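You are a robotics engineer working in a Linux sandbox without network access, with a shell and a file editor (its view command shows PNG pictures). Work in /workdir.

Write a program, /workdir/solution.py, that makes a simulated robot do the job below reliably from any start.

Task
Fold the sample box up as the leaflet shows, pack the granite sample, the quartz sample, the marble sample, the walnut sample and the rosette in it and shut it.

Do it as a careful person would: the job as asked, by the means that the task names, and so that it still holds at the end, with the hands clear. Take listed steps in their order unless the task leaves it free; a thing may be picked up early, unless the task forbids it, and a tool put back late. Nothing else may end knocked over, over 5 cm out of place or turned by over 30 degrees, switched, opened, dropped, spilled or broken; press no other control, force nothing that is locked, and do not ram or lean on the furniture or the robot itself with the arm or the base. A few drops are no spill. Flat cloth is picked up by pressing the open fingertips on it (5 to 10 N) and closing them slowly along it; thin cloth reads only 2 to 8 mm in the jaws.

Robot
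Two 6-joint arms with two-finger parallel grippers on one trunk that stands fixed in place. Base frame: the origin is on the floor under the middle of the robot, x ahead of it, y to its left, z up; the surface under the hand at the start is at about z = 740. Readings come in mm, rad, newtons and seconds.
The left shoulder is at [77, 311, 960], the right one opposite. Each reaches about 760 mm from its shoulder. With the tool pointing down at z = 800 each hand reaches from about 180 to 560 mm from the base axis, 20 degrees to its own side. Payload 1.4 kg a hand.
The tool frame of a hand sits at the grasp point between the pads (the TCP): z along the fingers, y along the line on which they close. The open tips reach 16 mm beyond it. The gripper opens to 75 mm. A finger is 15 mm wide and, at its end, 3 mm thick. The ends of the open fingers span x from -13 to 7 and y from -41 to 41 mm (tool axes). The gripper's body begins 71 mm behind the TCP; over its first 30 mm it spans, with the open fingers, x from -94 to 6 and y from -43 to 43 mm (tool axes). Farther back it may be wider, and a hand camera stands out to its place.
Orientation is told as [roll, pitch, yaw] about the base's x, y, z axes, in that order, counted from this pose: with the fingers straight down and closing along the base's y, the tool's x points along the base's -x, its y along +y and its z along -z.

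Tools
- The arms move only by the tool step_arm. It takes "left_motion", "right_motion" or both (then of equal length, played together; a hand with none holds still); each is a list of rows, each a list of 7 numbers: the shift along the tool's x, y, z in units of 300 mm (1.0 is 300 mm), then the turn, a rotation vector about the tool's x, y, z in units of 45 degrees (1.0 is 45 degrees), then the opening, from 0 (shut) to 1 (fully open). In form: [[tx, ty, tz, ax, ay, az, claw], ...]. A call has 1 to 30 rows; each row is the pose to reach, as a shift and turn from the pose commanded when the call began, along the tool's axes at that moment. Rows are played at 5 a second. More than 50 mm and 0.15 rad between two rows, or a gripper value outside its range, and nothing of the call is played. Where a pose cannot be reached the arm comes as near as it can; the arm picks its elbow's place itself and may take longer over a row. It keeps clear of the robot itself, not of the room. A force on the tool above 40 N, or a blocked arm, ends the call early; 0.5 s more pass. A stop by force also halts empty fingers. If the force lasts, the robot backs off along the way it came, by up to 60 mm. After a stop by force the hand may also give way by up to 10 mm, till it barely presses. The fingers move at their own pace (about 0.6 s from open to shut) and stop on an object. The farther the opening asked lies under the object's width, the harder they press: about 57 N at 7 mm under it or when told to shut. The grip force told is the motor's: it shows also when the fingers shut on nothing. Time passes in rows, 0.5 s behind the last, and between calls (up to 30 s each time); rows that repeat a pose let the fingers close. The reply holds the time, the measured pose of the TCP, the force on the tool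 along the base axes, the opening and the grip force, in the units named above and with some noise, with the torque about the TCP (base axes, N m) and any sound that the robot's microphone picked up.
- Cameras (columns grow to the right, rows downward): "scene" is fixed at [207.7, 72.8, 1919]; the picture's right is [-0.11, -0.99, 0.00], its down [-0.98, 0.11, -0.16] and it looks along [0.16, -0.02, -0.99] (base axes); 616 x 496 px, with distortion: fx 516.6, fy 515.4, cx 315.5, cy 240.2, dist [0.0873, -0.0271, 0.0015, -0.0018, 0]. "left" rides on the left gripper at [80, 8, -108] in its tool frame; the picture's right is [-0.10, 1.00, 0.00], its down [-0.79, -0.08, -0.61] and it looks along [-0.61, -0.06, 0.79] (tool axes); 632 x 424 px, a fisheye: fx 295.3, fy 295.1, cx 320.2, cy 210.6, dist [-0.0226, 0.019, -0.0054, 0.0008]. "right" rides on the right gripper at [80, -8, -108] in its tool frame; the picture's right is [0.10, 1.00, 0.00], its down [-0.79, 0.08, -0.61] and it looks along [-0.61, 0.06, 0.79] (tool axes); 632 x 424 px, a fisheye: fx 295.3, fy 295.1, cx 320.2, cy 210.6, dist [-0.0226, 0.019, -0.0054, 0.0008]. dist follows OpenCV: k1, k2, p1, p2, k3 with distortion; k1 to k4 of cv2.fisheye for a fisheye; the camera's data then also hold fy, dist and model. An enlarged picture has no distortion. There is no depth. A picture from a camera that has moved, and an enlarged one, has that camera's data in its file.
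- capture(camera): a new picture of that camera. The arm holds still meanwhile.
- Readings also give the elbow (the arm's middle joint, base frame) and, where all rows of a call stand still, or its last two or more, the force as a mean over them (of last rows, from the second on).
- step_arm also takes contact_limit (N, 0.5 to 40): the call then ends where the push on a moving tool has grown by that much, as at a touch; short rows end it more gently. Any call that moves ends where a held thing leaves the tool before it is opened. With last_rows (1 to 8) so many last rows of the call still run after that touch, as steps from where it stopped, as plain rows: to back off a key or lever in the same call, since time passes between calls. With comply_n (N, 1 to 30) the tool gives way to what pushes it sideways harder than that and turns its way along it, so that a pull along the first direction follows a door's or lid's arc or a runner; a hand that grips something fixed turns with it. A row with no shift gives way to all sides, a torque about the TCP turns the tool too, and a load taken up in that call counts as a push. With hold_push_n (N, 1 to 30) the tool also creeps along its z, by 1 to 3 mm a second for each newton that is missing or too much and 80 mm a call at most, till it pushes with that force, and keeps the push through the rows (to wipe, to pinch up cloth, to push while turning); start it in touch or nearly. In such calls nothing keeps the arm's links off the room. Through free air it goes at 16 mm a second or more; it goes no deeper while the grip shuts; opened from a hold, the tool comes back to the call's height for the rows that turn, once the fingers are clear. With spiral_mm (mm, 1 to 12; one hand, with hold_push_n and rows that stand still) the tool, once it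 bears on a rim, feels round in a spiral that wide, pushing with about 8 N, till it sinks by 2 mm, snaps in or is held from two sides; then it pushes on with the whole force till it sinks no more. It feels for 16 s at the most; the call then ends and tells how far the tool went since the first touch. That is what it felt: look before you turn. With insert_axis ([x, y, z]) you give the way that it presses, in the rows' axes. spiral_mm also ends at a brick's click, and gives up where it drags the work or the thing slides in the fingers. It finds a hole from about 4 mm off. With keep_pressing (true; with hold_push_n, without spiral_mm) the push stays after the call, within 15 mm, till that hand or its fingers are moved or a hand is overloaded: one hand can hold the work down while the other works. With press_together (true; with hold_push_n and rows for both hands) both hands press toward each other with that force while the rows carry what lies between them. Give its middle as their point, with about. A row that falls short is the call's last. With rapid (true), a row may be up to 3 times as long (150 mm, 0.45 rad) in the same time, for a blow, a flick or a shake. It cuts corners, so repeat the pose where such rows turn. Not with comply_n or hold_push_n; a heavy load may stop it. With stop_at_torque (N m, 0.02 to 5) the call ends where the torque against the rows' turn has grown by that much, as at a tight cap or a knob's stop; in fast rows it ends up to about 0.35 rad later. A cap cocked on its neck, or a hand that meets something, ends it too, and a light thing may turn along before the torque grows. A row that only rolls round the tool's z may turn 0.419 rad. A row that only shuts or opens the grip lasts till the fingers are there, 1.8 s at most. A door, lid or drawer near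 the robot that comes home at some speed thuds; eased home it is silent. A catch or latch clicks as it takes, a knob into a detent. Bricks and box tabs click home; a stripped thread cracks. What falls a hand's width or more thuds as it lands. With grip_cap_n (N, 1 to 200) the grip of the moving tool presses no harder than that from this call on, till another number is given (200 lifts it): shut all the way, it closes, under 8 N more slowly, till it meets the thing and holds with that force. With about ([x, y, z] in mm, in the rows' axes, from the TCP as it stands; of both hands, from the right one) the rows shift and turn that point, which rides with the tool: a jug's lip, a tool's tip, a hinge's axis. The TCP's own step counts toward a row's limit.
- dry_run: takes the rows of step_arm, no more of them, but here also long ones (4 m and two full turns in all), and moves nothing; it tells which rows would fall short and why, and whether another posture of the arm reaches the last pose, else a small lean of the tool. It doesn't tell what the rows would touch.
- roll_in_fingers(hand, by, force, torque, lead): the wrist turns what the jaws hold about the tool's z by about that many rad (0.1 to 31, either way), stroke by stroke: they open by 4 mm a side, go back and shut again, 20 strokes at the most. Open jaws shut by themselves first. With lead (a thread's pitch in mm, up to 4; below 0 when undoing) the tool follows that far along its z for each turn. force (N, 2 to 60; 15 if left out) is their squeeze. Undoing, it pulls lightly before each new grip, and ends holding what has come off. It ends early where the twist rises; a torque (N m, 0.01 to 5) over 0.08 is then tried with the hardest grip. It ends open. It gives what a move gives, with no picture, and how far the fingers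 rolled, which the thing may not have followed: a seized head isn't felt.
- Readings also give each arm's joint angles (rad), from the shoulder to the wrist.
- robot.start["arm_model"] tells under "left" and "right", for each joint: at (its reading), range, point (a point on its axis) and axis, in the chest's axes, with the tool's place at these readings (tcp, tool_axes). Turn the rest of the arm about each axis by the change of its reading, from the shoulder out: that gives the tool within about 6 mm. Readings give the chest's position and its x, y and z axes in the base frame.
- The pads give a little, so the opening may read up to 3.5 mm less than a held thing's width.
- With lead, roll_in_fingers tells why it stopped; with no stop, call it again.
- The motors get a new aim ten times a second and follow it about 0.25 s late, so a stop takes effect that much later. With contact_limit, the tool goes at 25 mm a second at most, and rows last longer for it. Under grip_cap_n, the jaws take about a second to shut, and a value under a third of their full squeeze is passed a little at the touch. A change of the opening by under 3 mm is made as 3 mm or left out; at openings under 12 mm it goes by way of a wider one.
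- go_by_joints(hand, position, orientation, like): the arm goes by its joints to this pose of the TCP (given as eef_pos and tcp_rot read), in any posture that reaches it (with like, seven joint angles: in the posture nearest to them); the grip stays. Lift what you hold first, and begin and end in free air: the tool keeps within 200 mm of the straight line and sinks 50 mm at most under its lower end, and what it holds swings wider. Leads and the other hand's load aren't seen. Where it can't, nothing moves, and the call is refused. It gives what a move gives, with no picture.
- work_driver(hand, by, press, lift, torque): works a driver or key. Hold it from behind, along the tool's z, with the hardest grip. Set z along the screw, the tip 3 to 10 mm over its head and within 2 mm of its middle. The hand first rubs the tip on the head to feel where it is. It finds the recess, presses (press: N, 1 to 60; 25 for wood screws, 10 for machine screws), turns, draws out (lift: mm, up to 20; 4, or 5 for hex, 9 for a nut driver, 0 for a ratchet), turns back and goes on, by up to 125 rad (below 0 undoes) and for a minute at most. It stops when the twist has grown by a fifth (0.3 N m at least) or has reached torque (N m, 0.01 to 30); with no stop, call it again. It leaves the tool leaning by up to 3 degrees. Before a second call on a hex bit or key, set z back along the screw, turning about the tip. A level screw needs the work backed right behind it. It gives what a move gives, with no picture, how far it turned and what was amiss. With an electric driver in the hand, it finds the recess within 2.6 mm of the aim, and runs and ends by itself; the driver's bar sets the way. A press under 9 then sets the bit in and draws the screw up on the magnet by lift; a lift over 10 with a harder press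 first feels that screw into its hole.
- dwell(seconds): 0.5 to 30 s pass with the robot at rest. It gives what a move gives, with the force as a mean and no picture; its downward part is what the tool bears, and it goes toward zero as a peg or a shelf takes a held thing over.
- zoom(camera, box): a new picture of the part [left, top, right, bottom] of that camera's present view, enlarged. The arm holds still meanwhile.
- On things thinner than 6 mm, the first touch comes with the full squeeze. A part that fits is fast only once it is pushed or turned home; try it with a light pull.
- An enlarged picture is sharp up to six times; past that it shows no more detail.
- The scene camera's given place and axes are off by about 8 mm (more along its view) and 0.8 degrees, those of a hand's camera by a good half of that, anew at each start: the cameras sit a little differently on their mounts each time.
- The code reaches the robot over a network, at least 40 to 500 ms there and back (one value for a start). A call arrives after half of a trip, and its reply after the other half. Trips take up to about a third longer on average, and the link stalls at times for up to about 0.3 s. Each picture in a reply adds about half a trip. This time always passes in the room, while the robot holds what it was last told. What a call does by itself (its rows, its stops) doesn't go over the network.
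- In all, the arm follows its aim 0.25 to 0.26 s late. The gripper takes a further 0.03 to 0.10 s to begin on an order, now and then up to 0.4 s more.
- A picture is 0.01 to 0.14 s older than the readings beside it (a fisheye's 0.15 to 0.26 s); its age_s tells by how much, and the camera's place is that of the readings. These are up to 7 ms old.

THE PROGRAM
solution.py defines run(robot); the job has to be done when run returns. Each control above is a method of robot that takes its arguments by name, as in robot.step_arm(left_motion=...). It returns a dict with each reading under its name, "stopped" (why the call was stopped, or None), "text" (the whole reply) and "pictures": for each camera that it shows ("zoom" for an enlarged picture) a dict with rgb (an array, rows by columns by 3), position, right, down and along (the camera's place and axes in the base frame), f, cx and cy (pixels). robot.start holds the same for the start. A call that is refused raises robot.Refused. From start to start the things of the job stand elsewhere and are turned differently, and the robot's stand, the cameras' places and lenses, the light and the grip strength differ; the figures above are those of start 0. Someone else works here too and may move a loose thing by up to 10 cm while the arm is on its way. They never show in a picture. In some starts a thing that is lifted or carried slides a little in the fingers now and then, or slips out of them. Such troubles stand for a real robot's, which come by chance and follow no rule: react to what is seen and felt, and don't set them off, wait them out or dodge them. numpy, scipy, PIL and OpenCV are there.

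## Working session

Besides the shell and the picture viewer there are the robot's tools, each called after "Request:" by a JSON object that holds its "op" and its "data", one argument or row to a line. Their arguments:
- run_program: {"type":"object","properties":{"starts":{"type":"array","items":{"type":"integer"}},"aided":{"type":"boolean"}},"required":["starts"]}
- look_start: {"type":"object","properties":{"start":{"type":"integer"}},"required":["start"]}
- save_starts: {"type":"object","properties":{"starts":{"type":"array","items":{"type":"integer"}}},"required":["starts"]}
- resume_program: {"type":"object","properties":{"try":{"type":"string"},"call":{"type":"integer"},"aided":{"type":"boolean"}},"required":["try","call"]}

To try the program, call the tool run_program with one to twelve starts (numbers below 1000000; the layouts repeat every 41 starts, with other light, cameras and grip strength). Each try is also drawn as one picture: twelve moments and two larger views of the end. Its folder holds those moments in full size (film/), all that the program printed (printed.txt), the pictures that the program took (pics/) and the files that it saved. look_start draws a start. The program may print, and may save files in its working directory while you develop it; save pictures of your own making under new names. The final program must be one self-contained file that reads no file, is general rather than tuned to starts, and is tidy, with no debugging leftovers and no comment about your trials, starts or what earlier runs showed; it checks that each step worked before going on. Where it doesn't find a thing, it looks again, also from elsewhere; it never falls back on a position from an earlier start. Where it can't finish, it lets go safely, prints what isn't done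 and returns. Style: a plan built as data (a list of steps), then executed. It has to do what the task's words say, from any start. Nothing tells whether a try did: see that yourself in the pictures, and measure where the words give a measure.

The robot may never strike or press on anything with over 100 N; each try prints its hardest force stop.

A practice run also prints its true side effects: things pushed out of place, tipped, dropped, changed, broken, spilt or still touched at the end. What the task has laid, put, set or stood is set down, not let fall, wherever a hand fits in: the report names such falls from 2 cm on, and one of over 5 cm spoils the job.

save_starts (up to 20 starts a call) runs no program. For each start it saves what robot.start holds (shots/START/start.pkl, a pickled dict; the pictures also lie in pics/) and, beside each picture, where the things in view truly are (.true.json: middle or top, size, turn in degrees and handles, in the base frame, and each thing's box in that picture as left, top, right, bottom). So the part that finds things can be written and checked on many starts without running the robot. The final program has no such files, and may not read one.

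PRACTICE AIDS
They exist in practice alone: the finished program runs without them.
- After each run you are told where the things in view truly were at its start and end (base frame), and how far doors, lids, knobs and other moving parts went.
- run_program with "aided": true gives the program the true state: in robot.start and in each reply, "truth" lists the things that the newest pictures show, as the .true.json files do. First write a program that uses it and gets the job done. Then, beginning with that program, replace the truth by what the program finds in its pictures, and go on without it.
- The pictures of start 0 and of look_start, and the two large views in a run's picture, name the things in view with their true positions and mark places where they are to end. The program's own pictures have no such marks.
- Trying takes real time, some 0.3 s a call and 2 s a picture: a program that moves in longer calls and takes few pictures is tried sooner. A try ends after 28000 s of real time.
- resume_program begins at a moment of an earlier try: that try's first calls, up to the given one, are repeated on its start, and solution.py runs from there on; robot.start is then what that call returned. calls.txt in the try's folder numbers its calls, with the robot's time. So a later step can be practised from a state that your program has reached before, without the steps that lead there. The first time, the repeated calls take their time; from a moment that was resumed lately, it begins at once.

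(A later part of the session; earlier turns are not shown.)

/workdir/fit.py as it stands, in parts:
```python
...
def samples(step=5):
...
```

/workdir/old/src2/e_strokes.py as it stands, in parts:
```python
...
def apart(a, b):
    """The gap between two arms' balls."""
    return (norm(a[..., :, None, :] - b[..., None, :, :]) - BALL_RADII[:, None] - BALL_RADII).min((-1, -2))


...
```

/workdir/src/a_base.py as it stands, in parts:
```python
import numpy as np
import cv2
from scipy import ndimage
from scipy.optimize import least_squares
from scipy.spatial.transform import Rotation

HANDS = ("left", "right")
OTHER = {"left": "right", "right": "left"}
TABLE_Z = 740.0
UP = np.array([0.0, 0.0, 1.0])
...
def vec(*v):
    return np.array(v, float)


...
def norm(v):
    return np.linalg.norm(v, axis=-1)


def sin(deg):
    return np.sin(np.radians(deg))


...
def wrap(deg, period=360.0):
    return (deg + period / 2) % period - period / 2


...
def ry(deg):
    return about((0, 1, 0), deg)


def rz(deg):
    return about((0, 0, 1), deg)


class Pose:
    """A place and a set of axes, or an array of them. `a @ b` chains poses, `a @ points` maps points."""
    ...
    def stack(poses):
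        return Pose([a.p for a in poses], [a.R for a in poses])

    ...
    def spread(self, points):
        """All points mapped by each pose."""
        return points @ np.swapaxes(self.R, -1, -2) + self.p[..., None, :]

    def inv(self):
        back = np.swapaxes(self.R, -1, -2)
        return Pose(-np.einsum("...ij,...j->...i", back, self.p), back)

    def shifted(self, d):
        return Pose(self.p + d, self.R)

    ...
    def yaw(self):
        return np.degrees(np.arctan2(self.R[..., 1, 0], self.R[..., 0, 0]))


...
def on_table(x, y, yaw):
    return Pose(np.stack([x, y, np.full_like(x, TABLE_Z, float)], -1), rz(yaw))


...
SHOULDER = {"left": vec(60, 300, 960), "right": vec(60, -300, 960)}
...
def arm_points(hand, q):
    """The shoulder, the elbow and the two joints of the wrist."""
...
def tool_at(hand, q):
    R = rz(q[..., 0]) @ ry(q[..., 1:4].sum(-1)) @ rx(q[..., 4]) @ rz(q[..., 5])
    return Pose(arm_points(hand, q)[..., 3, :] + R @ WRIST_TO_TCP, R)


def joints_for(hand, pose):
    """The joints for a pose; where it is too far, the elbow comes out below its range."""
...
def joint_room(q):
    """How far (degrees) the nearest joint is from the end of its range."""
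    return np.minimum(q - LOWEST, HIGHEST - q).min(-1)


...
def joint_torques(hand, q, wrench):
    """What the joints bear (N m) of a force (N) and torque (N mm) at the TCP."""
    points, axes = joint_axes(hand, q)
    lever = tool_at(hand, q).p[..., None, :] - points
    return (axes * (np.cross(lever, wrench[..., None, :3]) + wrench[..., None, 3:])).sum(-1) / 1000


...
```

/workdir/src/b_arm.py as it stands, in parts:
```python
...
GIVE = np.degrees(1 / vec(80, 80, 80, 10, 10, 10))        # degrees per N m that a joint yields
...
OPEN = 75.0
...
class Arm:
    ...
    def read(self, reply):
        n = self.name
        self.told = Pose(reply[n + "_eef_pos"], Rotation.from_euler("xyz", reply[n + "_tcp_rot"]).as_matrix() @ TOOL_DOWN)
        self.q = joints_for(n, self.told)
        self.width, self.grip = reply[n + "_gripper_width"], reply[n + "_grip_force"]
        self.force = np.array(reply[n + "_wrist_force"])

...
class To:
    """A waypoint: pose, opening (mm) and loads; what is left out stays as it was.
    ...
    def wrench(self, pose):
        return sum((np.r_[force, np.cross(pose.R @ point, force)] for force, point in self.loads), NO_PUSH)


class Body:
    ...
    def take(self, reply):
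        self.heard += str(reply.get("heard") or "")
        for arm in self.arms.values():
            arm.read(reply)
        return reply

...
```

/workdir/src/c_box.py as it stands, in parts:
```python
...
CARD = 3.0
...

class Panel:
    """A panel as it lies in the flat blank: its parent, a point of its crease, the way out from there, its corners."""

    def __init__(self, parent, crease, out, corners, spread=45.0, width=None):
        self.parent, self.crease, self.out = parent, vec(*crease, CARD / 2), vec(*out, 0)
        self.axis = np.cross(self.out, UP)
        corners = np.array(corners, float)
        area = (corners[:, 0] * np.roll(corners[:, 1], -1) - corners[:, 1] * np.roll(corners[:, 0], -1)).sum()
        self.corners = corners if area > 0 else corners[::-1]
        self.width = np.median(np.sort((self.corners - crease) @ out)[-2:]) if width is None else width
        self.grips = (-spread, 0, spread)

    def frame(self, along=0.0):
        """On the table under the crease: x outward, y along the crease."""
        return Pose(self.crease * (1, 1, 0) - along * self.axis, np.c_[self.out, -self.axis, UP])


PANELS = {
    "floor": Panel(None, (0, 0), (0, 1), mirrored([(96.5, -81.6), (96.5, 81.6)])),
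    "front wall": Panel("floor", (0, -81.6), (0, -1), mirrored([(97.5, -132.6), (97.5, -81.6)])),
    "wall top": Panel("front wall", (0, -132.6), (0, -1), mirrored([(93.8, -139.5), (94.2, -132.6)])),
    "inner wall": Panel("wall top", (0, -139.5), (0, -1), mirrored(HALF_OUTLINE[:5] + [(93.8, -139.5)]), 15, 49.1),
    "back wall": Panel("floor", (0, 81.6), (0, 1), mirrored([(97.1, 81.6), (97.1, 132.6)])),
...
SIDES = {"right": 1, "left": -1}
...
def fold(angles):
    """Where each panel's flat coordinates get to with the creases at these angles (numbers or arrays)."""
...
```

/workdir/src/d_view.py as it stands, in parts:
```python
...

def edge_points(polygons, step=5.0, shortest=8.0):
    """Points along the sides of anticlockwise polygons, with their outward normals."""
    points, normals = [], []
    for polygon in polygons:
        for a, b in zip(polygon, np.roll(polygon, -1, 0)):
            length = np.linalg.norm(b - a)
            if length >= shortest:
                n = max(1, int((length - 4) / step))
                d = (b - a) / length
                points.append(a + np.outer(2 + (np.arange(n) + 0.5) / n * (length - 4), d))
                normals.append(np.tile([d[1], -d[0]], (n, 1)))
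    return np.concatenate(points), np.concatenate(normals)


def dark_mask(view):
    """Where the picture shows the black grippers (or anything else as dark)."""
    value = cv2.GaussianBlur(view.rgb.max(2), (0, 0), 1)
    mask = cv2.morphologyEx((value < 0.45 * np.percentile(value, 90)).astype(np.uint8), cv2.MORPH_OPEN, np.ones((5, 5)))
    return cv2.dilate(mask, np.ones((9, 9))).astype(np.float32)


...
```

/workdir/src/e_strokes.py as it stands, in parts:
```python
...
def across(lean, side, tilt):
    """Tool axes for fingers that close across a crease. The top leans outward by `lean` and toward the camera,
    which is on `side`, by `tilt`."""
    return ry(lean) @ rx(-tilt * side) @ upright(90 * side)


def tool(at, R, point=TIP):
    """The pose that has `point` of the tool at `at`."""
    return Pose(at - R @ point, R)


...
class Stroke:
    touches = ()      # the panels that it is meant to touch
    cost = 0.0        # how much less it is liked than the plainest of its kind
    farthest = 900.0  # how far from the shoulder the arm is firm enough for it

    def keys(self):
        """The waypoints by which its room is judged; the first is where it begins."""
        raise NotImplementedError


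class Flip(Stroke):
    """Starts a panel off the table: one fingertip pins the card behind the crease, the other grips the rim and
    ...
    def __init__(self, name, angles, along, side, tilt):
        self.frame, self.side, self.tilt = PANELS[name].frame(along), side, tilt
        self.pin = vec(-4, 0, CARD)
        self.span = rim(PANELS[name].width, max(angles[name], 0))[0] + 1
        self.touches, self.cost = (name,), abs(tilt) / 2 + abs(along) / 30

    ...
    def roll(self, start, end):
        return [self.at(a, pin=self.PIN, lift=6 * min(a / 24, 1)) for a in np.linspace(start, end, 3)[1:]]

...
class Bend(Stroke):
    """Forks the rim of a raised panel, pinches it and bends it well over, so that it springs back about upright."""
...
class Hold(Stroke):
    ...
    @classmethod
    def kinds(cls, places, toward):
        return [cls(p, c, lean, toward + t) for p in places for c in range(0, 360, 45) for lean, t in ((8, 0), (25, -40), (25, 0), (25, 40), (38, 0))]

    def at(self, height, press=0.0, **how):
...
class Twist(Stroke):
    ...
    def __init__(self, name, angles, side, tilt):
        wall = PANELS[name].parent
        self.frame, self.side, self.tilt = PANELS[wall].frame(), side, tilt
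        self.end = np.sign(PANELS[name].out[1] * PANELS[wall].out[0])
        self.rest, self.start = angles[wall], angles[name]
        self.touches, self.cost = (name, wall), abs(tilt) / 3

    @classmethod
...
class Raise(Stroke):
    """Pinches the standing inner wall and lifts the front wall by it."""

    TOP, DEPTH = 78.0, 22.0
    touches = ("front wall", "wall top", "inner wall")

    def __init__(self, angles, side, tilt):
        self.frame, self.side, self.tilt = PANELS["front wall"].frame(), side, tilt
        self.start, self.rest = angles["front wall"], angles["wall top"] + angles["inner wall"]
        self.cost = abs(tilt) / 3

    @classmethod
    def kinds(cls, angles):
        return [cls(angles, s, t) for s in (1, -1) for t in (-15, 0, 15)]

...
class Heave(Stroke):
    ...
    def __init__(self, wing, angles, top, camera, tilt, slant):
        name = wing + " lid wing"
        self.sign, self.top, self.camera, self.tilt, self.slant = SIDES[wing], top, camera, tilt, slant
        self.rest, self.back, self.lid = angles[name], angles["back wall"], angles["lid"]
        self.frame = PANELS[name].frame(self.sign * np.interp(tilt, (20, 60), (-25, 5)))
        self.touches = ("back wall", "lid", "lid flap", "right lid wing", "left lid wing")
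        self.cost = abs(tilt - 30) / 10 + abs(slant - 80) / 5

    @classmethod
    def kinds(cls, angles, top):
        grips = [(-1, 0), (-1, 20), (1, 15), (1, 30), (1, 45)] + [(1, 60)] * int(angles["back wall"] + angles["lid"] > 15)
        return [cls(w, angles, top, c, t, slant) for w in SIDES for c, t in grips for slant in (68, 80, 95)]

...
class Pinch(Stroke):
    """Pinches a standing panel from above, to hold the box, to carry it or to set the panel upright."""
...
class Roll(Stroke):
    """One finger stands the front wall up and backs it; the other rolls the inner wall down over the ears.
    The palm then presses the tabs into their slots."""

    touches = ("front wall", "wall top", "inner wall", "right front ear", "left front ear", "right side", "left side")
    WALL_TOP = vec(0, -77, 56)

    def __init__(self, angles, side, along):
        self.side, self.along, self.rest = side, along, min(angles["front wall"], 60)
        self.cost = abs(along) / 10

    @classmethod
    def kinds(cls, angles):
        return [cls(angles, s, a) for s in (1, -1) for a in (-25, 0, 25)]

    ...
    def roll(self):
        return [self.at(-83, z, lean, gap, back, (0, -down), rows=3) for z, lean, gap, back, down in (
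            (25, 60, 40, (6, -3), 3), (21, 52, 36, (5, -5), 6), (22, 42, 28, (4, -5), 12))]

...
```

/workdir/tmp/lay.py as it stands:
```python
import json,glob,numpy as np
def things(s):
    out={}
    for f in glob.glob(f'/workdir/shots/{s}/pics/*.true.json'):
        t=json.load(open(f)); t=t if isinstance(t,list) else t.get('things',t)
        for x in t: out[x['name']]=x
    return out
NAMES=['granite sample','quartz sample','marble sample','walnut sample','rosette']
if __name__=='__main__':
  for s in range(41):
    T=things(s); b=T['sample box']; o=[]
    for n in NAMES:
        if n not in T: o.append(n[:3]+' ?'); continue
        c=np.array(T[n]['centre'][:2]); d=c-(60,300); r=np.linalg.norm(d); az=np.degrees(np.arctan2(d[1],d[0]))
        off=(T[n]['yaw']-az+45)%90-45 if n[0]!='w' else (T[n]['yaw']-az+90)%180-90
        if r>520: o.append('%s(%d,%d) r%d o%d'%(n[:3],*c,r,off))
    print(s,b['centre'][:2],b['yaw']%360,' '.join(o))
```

```bash
cd /workdir && python3 - <<'E'
import re
s=open('src/d_view.py').read()
i=s.index('def edge_points'); j=s.index('def dark_mask')
ep=s[i:j]
s=s[:i]+s[j:]
open('src/d_view.py','w').write(s)
c=open('src/c_box.py').read()
c=c.replace('class Panel:', ep+'class Panel:')
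c=c.replace('''        self.grips = (-spread, 0, spread)
''','''        self.grips = (-spread, 0, spread)
        low, high = corners.min(0) + 8, corners.max(0) - 4
        inside = [p for p in np.mgrid[low[0]:high[0]:16, low[1]:high[1]:16].reshape(2, -1).T
                  if cv2.pointPolygonTest(np.float32(corners), tuple(p), False) > 0]
        flat = np.array([*self.corners, *edge_points([self.corners], 12)[0], *inside])
        self.points = np.c_[flat, np.full(len(flat), CARD / 2)]
''')
c+='''

def card_points(angles, without=()):
    poses = fold(angles)
    return np.concatenate([poses[name] @ panel.points for name, panel in PANELS.items() if name not in without])


# Each sample's length, width and height, and its place in the box: x, y and the axis along which the fingers close.
SAMPLES = {"granite sample": (50, 50, 20), "quartz sample": (50, 50, 20), "marble sample": (50, 50, 20),
           "walnut sample": (70, 45, 19), "rosette": (56, 56, 20)}
PLACES = {"granite sample": (-57, 37, "y"), "quartz sample": (0, 37, "y"), "marble sample": (57, 37, "y"),
          "walnut sample": (-40, -27, "y"), "rosette": (42, -28, "x")}
'''
open('src/c_box.py','w').write(c)
a=open('src/a_base.py').read()
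a=a.replace('import numpy as np\n','from itertools import groupby, product\n\nimport numpy as np\n').replace('from scipy.spatial','from scipy.sparse import csgraph, csr_matrix\nfrom scipy.spatial')
open('src/a_base.py','w').write(a)
e=open('src/e_strokes.py').read()
e=e.replace('''    touches = ()      # the panels that it is meant to touch
''','''    hands = HANDS
    touches = ()      # the panels that it is meant to touch
    moves = {}        # the angles to which it takes panels
''')
e=e.replace('''        self.pin = vec(-4, 0, CARD)
''','''        self.pin = vec(-2.5 if name == "inner wall" else -4, 0, CARD)
''')
e=e.replace('''    def kinds(cls, places, toward):
        return [cls(p, c, lean, toward + t) for p in places for c in range(0, 360, 45) for lean, t in ((8, 0), (25, -40), (25, 0), (25, 40), (38, 0))]
''','''    def kinds(cls, rows):
        return [cls((x, y), c + t, lean, t) for x in (-40, 0, 40) for y in rows for t in range(0, 360, 45)
                for lean, c in ((10, 0), (25, 0), (25, 45), (25, -45), (25, 90), (25, -90), (40, 75), (40, -75))]
''')
e=e.replace('''        self.touches, self.cost = (name, wall), abs(tilt) / 3
''','''        self.touches, self.moves, self.cost = (name, wall), {name: self.TOP, wall: self.WALL}, abs(tilt) / 3
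''')
e=e.replace('''    touches = ("front wall", "wall top", "inner wall")

    def __init__(self, angles, side, tilt):''','''    touches, moves = ("front wall", "wall top", "inner wall"), {"front wall": TOP, "inner wall": 30}

    def __init__(self, angles, side, tilt):''')
e=e.replace('''        self.cost = abs(tilt - 30) / 10 + abs(slant - 80) / 5
''','''        self.moves = {"back wall": top, "lid": 0}
        self.cost = abs(tilt - 30) / 10 + abs(slant - 80) / 5
''')
e=e.replace('''        grips = [(-1, 0), (-1, 20), (1, 15), (1, 30), (1, 45)] + [(1, 60)] * int(angles["back wall"] + angles["lid"] > 15)
''','''        grips = [(-1, 0), (-1, 20), (1, 15), (1, 30), (1, 45), (1, 60)]
''')
e=e.replace('''    WALL_TOP = vec(0, -77, 56)
''','''    moves = {"front wall": 90}
    WALL_TOP = vec(0, -77, 56)
''')
e+='''

class Take(Stroke):
    """Grips a sample across its width, in the sample's frame; `near` moves the grip toward the camera."""

    hands = ("left",)
    FORCE = 28

    def __init__(self, name, quarter, tilt, skew=0.0, near=0.0):
        self.width, self.tilt, self.quarter = SAMPLES[name][1], tilt, quarter
        turn = rz(90 * quarter + skew)
        self.grip = tool(turn @ vec(0, near, 4 + 6 * sin(tilt) + tilt / 15), turn @ across(0, 1, tilt), vec(0, 0, 16))
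        self.grip.p += turn @ vec(0, -8 * sin(tilt), 0)
        self.cost = abs(tilt - 10) / 6 + abs(skew) / 3 + near / 3

    @classmethod
    def kinds(cls, name, tilts, skews=(0,), nears=(0,)):
        quarters = (1, 3) if SAMPLES[name][0] > SAMPLES[name][1] else range(4)
        return [cls(name, *how) for how in product(quarters, tilts, skews, nears)]

    def at(self, height, gap=0.0, **how):
        return To(self.grip.shifted(height * UP), gap, [], **how)

    def keys(self):
        return [self.at(70, OPEN), self.at(0, OPEN)]


class Put(Take):
    """Sets a sample down at its place in the box."""

    def __init__(self, name, quarter, tilt):
        super().__init__(name, quarter, tilt)
        self.grip = self.grip.shifted(vec(*PLACES[name][:2], CARD))

    @classmethod
    def kinds(cls, name, tilts=(0, 12, 22)):
        return [cls(name, q, t) for q in ((1, 3) if PLACES[name][2] == "y" else (0, 2)) for t in tilts]

    def keys(self):
        return [self.at(70, self.width), self.at(0, self.width + 6)]
'''
open('src/e_strokes.py','w').write(e)
E
cat > src/f_room.py <<'E'


# -------------------------------------------------------------------- room
# Room is counted in mm; a degree that a joint has left counts as two.

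HAND_BALLS = np.array([(-44, 0, -100, 62), (-44, 0, -166, 50), (80, 0, -108, 32), (35, 0, -112, 28), (-62, 0, -55, 38),
                       (-15, 0, -35, 26)], float)
BALL_RADII = np.r_[HAND_BALLS[:, 3], 45, 42, 42, 42]
CHEST = vec(-60, -410, 845), vec(172, 410, 918)
LEAFLET = vec(0, -210, -150), vec(297, 210, 0)    # in its own frame: x up the board, z out of its face
SAMPLE_RADIUS = 40.0
TIGHT, ROOMY = 3.0, 25.0
HOME = vec(400, -30, 225)                         # where both hands reach the box best: x, y, yaw


def balls(hand, q):
    """The middles of balls that cover the hand and the forearm."""
    points = arm_points(hand, q)
    forearm = points[..., 2:3, :] + vec(0, 0.3, 0.6, 0.9)[:, None] * (points[..., 1:2, :] - points[..., 2:3, :])
    return np.concatenate([tool_at(hand, q).spread(HAND_BALLS[:, :3]), forearm], -2)


def outside(points, low, high):
    d = np.maximum(low - points, points - high)
    return norm(np.maximum(d, 0)) + np.minimum(d.max(-1), 0)


def apart(a, b):
    """The gap between two arms' balls."""
    return (norm(a[..., :, None, :] - b[..., None, :, :]) - BALL_RADII[:, None] - BALL_RADII).min((-1, -2))


def off_hand(points, gap):
    """How far points, given in the tool's frame, lie from the hand."""
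    x, y, z = points[..., 0], np.abs(points[..., 1]), points[..., 2]
    flare, thick = np.interp(z, (-52, -35, 16), (-98, -57, -6)), np.interp(z, (-55, -12, 16), (25, 8, 3))
    finger = np.max([x - 6, 0.7 * (flare - x), z - 16, -71 - z, gap / 2 - y, y - gap / 2 - thick], 0)
    wrist = np.maximum(np.hypot(x + 44, y) - 40, np.abs(z + 160) - 60)
    return np.min([finger, wrist, outside(points, vec(-94, -43, -101), vec(6, 43, -71)),
                   outside(points, vec(0, -32, -130), vec(102, 32, -92))], 0)


class Choice:
    """The kinds of one stroke, with the room that each has among the panels at these sets of angles."""

    def __init__(self, strokes, *states):
        self.strokes, self.first = strokes, strokes[0]
        keys = [s.keys() for s in strokes]
        self.poses = Pose.stack([Pose.stack([k.pose for k in way]) for way in keys])
        self.pushes = np.array([[k.wrench(k.pose) for k in way] for way in keys]).reshape(len(keys), -1, 2, 3)
        self.gaps = np.array([[k.gap or 0.0 for k in way] for way in keys])
        self.cost = np.array([s.cost for s in strokes])
        card = {}
        for touches in {s.touches for s in strokes}:
            points = np.concatenate([np.zeros((0, 3))] + [card_points(angles, touches) for angles in states])
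            card[touches] = np.r_[points[points[:, 2] > 6], [(0, 0, -999)]]
        camera = self.poses.spread(np.array([(102, y, -92) for y in (-32, 32)]))[..., 2].min((1, 2))
        self.clear = np.minimum(2 * camera - 10, [10 + 3 * off_hand(self.poses[i].inv().spread(card[s.touches]), self.gaps[i, :, None]).min()
                                                  for i, s in enumerate(strokes)])


class Act:
    """A stroke of one hand and what the other hand does meanwhile."""

    def __init__(self, angles, main, *helping):
        moved = {**angles, **main[0].moves}
        self.choices = [Choice(main, angles)] + [Choice(strokes, angles, moved) for strokes in helping]


class Cast:
    """A hand for an act, and which kind of each of its strokes to take."""

    def __init__(self, score=-99.0, room=-99.0, hand=None, picks=()):
        self.score, self.room, self.hand, self.picks = score, room, hand, picks


class Scene:
    """What is known of the table and the things on it."""

    def __init__(self, arms):
        self.arms = arms
        self.edge = self.leaflet = self.box = None
        self.angles = dict.fromkeys(PANELS, 0.0)
        self.samples = {}

    def off_furniture(self, points):
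        return np.minimum(outside(points, *CHEST), outside(self.leaflet.inv() @ points, *LEAFLET))

    def off_samples(self, points, without=()):
        """The level distance from the samples on the table, for points that are low enough to meet them."""
        gaps = [norm(points[..., :2] - place.p[:2]) - SAMPLE_RADIUS for name, place in self.samples.items() if name not in without]
        return np.where(points[..., 2] < TABLE_Z + 35, np.min(gaps + [np.full(points.shape[:-1], 999.0)], 0), 999.0)

    def box_room(self, boxes):
        points = boxes.spread(card_points(self.angles)[::3])
        return np.minimum(np.min([self.off_furniture(points), self.off_samples(points), points[..., 0] - 125], (0, -1)),
                          boxes.p[..., 0] - self.edge - 45)

    def arm_room(self, hand, q):
        return np.minimum(2 * joint_room(q - self.arms[hand].offset), (self.off_furniture(balls(hand, q)) - BALL_RADII).min(-1))

    def room(self, choice, hand, frames, on_box=True):
        """The room of each kind of a stroke (rows) in each of the frames (columns)."""
        room = np.full((len(choice.strokes), len(frames.p)), -50.0)
        for i in np.flatnonzero(choice.clear > 0) if hand in choice.first.hands else ():
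            poses = frames[:, None] @ choice.poses[i]
            q = joints_for(hand, poses)
            room[i] = 2 * joint_room(q).min(1)
            near = room[i] > 0
            if not near.any():
                continue
            poses, q = poses[near], q[near]
            push = (choice.pushes[i] @ np.swapaxes(frames.R[near, None], -1, -2)).reshape(*q.shape)
            loaded = q - self.arms[hand].offset + GIVE * joint_torques(hand, q, push)
            rooms = [self.arm_room(hand, q), 2 * joint_room(loaded) + 6,
                     choice.first.farthest + 20 - norm((poses.p - SHOULDER[hand])[..., :2])]
            if on_box:
                rooms += [np.where(poses.p[..., 2] < TABLE_Z + 30, poses.p[..., 0] - self.edge - choice.gaps[i] / 2, 99),
                          self.off_samples(poses.p) - choice.gaps[i] / 2 + 15]
            room[i, near] = np.minimum(np.min(rooms, (0, 2)), choice.clear[i])
        return np.minimum(room, ROOMY)

    def promise(self, act, boxes):
        """The best score that the act's main stroke has with the box at each of these poses."""
        main = act.choices[0]
        return np.max([np.where(r > TIGHT, r - main.cost[:, None], -50) for r in (self.room(main, h, boxes) for h in HANDS)], (0, 1))

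    def cast(self, act, box, on_box=True):
        best, main = Cast(), act.choices[0]
        for hand in HANDS:
            other, room = OTHER[hand], self.room(main, hand, box[None], on_box)[:, 0]
            order = [i for i in np.argsort(main.cost - room)[:8] if room[i] > 0]
            helping = []
            for choice in act.choices[1:] if order else ():
                own = self.room(choice, other, box[None])[:, 0]
                able = np.flatnonzero(own >= min(own.max(), 0.1))
                helping.append((able, own[able], choice.cost[able], balls(other, joints_for(other, box @ choice.poses[able]))))
            for i in order:
                body, picks, least, cost = balls(hand, joints_for(hand, box @ main.poses[i])), [i], room[i], main.cost[i]
                for able, own, costs, others in helping if least - cost > best.score else ():
                    own = np.minimum(np.minimum(own, least), apart(others[:, :, None], body).min((1, 2)))
                    j = np.argmax(np.where(own > TIGHT, own - costs / 2, own - 50))
                    picks, least, cost = picks + [able[j]], own[j], cost + costs[j] / 2
                score = least - cost - 30 * (least < TIGHT)
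                if score > best.score and len(picks) == len(act.choices):
                    best = Cast(score, least, hand, picks)
        return best

    def handles(self):
        return [s for side in SIDES for s in Pinch.kinds(side + " side", self.angles)]

    def carrying(self, act, wishes):
        """How to carry the box to where the act, and if it can be the wished ones, have room: [(hand, handle, poses)]."""
        here = vec(*self.box.p[:2], self.box.yaw())
        cells = np.stack(np.meshgrid(30.0 * np.arange(-11, 12), 35.0 * np.arange(-12, 13), 15.0 * np.arange(24), indexing="ij"), -1) + here
        boxes, start = on_table(*np.moveaxis(cells, -1, 0)), (11, 12, 0)
        free = (np.abs(cells[..., 0] - 420) < 200) & (np.abs(cells[..., 1] + 50) < 330)
        free[[0, -1]] = free[:, [0, -1]] = False
        free[free] = self.box_room(boxes[free]) > min(12, self.box_room(self.box) - 1)
        free[start] = True
        handles = Choice(self.handles(), self.angles)
        handles.clear[[s.rest < 45 for s in handles.strokes]] = -1
        able = np.zeros((1 + 2 * len(handles.strokes), *free.shape), bool)
        able[0] = free
        able[1:, free] = np.concatenate([self.room(handles, h, boxes[free]) for h in HANDS]) > 8
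        node = np.full(able.shape, -1)
        node[able] = np.arange(able.sum())
        held = able.copy()
        held[0] = False
        links = [(np.broadcast_to(node[0], able.shape)[held], node[held], 4 + np.r_[0, handles.cost, handles.cost][np.nonzero(held)[0]] / 8)]
        for step in list(product((-1, 0, 1), repeat=3))[:13]:
            beside = np.roll(node, step, (1, 2, 3))
            both = held & (beside >= 0)
            links.append((node[both], beside[both], np.full(both.sum(), 0.25 * norm(step))))
        a, b, length = (np.concatenate(column) for column in zip(*links))
        graph = csr_matrix((length, (a, b)), (able.sum(),) * 2)
        effort, before = csgraph.dijkstra(graph, False, node[0][start], return_predecessors=True)
        ends = np.flatnonzero(np.isfinite(effort[:free.sum()]))
        places, away = boxes[free][ends], cells[free][ends] - HOME
        bonus = np.minimum(self.box_room(places), 35) / 6 - effort[ends] - norm(away[:, :2]) / 80 - np.abs(wrap(away[:, 2])) / 30
        acts, weights = [act] + wishes, [1.0] + [0.7 ** k / 2 for k in range(len(wishes))]
        promise = [self.promise(a, places) for a in acts]
        bound = bonus + promise[0] + sum(w * np.maximum(p, -5) for w, p in zip(weights[1:], promise[1:]))
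        best, end = -np.inf, None
        for k in np.argsort(-bound)[:250]:
            if bound[k] <= best or promise[0][k] < -40:
                break
            total = bound[k]
            for a, w, p in zip(acts, weights, promise):
                if total > best and len(a.choices) > 1 and p[k] > -40:
                    cast, floor = self.cast(a, places[k]), -np.inf if a is act else -5
                    total += w * (max(cast.score if cast.room > TIGHT else -np.inf, floor) - max(p[k], floor))
            if total > best:
                best, end = total, ends[k]
        if end is None:
            return None
        path, spots = [], np.argwhere(able)
        while end >= 0:
            path, end = [spots[end]] + path, before[end]
        count = len(handles.strokes)
        return [(HANDS[(layer - 1) // count], (layer - 1) % count, [boxes[tuple(s[1:])] for s in run])
                for layer, run in groupby(path, lambda s: s[0]) if layer]
E
cat > tmp/lib.py <<'E'
import glob,time,sys
sys.path.insert(0,'/workdir/tmp')
exec(''.join(open(f).read() for f in sorted(glob.glob('/workdir/src/[a-z]_*.py'))))
np.set_printoptions(precision=1, suppress=True, linewidth=220)
from lay import things
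class FakeArm: offset=np.zeros(6)
def scene_of(s, edge=195, leaf=(639,-178,4)):
    T=things(s); sc=Scene({h:FakeArm for h in HANDS}); b=T['sample box']
    sc.box=on_table(*b['centre'][:2], b['yaw']); sc.edge=edge
    sc.leaflet=Pose((leaf[0],leaf[1],TABLE_Z), rz(leaf[2])@ry(-60))
    sc.samples={n:on_table(*T[n]['centre'][:2],T[n]['yaw']) for n in SAMPLES if n in T}
    return sc
E
cat > tmp/t3.py <<'E'
exec(open('/workdir/tmp/lib.py').read())
for s in range(41):
    sc=scene_of(s,150,(800,-100,0)); o=[]
    for side in SIDES:
        n=side+' side'
        c=sc.cast(Act(sc.angles,Flip.kinds(n,sc.angles)),sc.box); A={**sc.angles,n:15}
        d=sc.cast(Act(A,Bend.kinds(n,A)),sc.box)
        o.append('%s F %s %.0f/%.0f B %s %.0f/%.0f'%(side[0],c.hand,c.room,c.score,d.hand,d.room,d.score))
    for n,P in sc.samples.items():
        c=sc.cast(Act({},Take.kinds(n,(0,12,22))),P,False)
        if c.room<5:
            K=Take.kinds(n,(22,33,42),(-18,0,18),(0,14)); c=sc.cast(Act({},K),P,False); o.append('%s %.0f/%.0f'%(n[:3],c.room,c.score))
    print(s,sc.box.p[:2],'%.0f'%(sc.box.yaw()%360),' | '.join(o))
E
time python3 tmp/t3.py
```

```text
0 [ 399. -193.] 193 r F right 25/25 B right 25/24 | l F right 16/16 B right 6/2 | qua 25/15
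1 [ 479. -241.] 166 r F right 24/23 B right 22/15 | l F None -99/-99 B None -99/-99
2 [ 510. -197.] 176 r F right 19/12 B None -99/-99 | l F None -99/-99 B None -99/-99
3 [317. -68.] 171 r F None -99/-99 B None -99/-99 | l F right 25/25 B right 25/22 | gra -99/-99
4 [ 408. -228.] 213 r F right 25/25 B right 23/23 | l F right 25/24 B right 24/19 | ros 25/21
5 [390. -84.] 201 r F right 25/25 B right 23/14 | l F None -99/-99 B None -99/-99
6 [ 432. -182.] 155 r F right 25/25 B right 25/24 | l F right 25/24 B right 25/15 | gra 13/3 | qua 17/1
7 [ 407. -121.] 157 r F right 25/25 B right 25/22 | l F right 25/24 B right 25/16 | gra 25/20
8 [ 458. -267.] 34 r F None -99/-99 B right 22/12 | l F right 25/25 B right 25/20 | gra 24/8 | ros 25/20
9 [357. -31.] 205 r F right 21/19 B right 19/9 | l F left 25/24 B left 25/18
10 [ 458. -196.] 189 r F right 20/20 B right 13/6 | l F None -99/-99 B None -99/-99 | mar -99/-99 | ros 25/21
11 [461. -12.] 206 r F left 25/16 B left 25/18 | l F None -99/-99 B None -99/-99 | mar 25/20
12 [ 370. -249.] 164 r F right 25/24 B right 17/12 | l F right 25/25 B right 25/22 | qua 25/21
13 [ 484. -233.] 170 r F right 21/19 B right 17/12 | l F None -99/-99 B None -99/-99 | ros 25/15
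14 [ 462. -242.] 195 r F right 22/22 B right 16/9 | l F None -99/-99 B None -99/-99 | qua 23/17
15 [ 429. -228.] 191 r F right 25/25 B right 19/19 | l F None -99/-99 B None -99/-99
16 [ 364. -126.] 155 r F right 25/24 B right 14/9 | l F right 25/25 B right 25/22
17 [ 512. -198.] 165 r F right 22/13 B right 16/9 | l F None -99/-99 B None -99/-99 | gra 25/20
18 [499. -53.] 179 r F right 10/1 B right 1/-36 | l F None -99/-99 B None -99/-99 | qua 25/20
19 [ 347. -330.] 153 r F right 24/15 B right 11/1 | l F right 25/25 B right 25/25 | ros 5/-11
20 [ 286. -107.] 172 r F None -99/-99 B None -99/-99 | l F right 25/25 B right 25/25 | wal -99/-99 | ros 3/-5
21 [ 507. -126.] 174 r F right 21/12 B right 7/1 | l F None -99/-99 B None -99/-99 | mar 25/21
22 [ 447. -230.] 170 r F right 25/25 B right 25/20 | l F None -99/-99 B None -99/-99 | mar 25/21
23 [ 466. -281.] 180 r F right 21/21 B right 6/6 | l F None -99/-99 B None -99/-99 | gra 25/20 | wal 24/16
24 [ 391. -143.] 163 r F right 25/25 B right 25/22 | l F right 25/25 B right 25/20 | wal 25/15
25 [ 511. -135.] 159 r F right 25/18 B right 15/8 | l F None -99/-99 B None -99/-99 | gra 25/21
26 [293.  23.] 171 r F None -99/-99 B None -99/-99 | l F left 25/25 B left 25/20
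27 [ 441. -173.] 188 r F right 24/24 B right 21/14 | l F None -99/-99 B None -99/-99 | wal 25/20 | ros 25/20
28 [ 414. -168.] 191 r F right 25/25 B right 21/21 | l F None -99/-99 B None -99/-99
29 [ 287. -222.] 155 r F None -99/-99 B None -99/-99 | l F right 25/25 B right 25/25
30 [ 451. -232.] 186 r F right 24/24 B right 11/11 | l F None -99/-99 B None -99/-99 | qua 25/21
31 [ 432. -218.] 176 r F right 25/25 B right 23/22 | l F right 2/-30 B None -99/-99 | qua 25/20
32 [ 471. -106.] 185 r F right 25/18 B right 7/2 | l F None -99/-99 B None -99/-99
33 [523.  12.] 146 r F right 10/1 B right 6/-1 | l F None -99/-99 B None -99/-99 | mar 2/-44
34 [ 402. -234.] 202 r F right 25/25 B right 25/24 | l F right 24/24 B right 25/15
35 [ 461. -154.] 206 r F right 15/15 B right 6/-1 | l F None -99/-99 B None -99/-99 | qua 25/20
36 [ 445. -253.] 174 r F right 25/25 B right 25/20 | l F None -99/-99 B None -99/-99 | mar 25/21 | ros 25/20
37 [ 414. -230.] 151 r F right 25/25 B right 25/25 | l F right 25/25 B right 25/20
38 [ 499. -128.] 170 r F right 24/15 B right 4/-2 | l F None -99/-99 B None -99/-99 | qua 25/20
39 [ 420. -113.] 195 r F right 24/24 B right 21/14 | l F None -99/-99 B None -99/-99 | mar 2/-36 | wal 25/14
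40 [369. -94.] 189 r F right 20/19 B right 6/1 | l F right 21/19 B right 25/16
real	0m14.626s
user	0m14.575s
sys	0m0.116s
```

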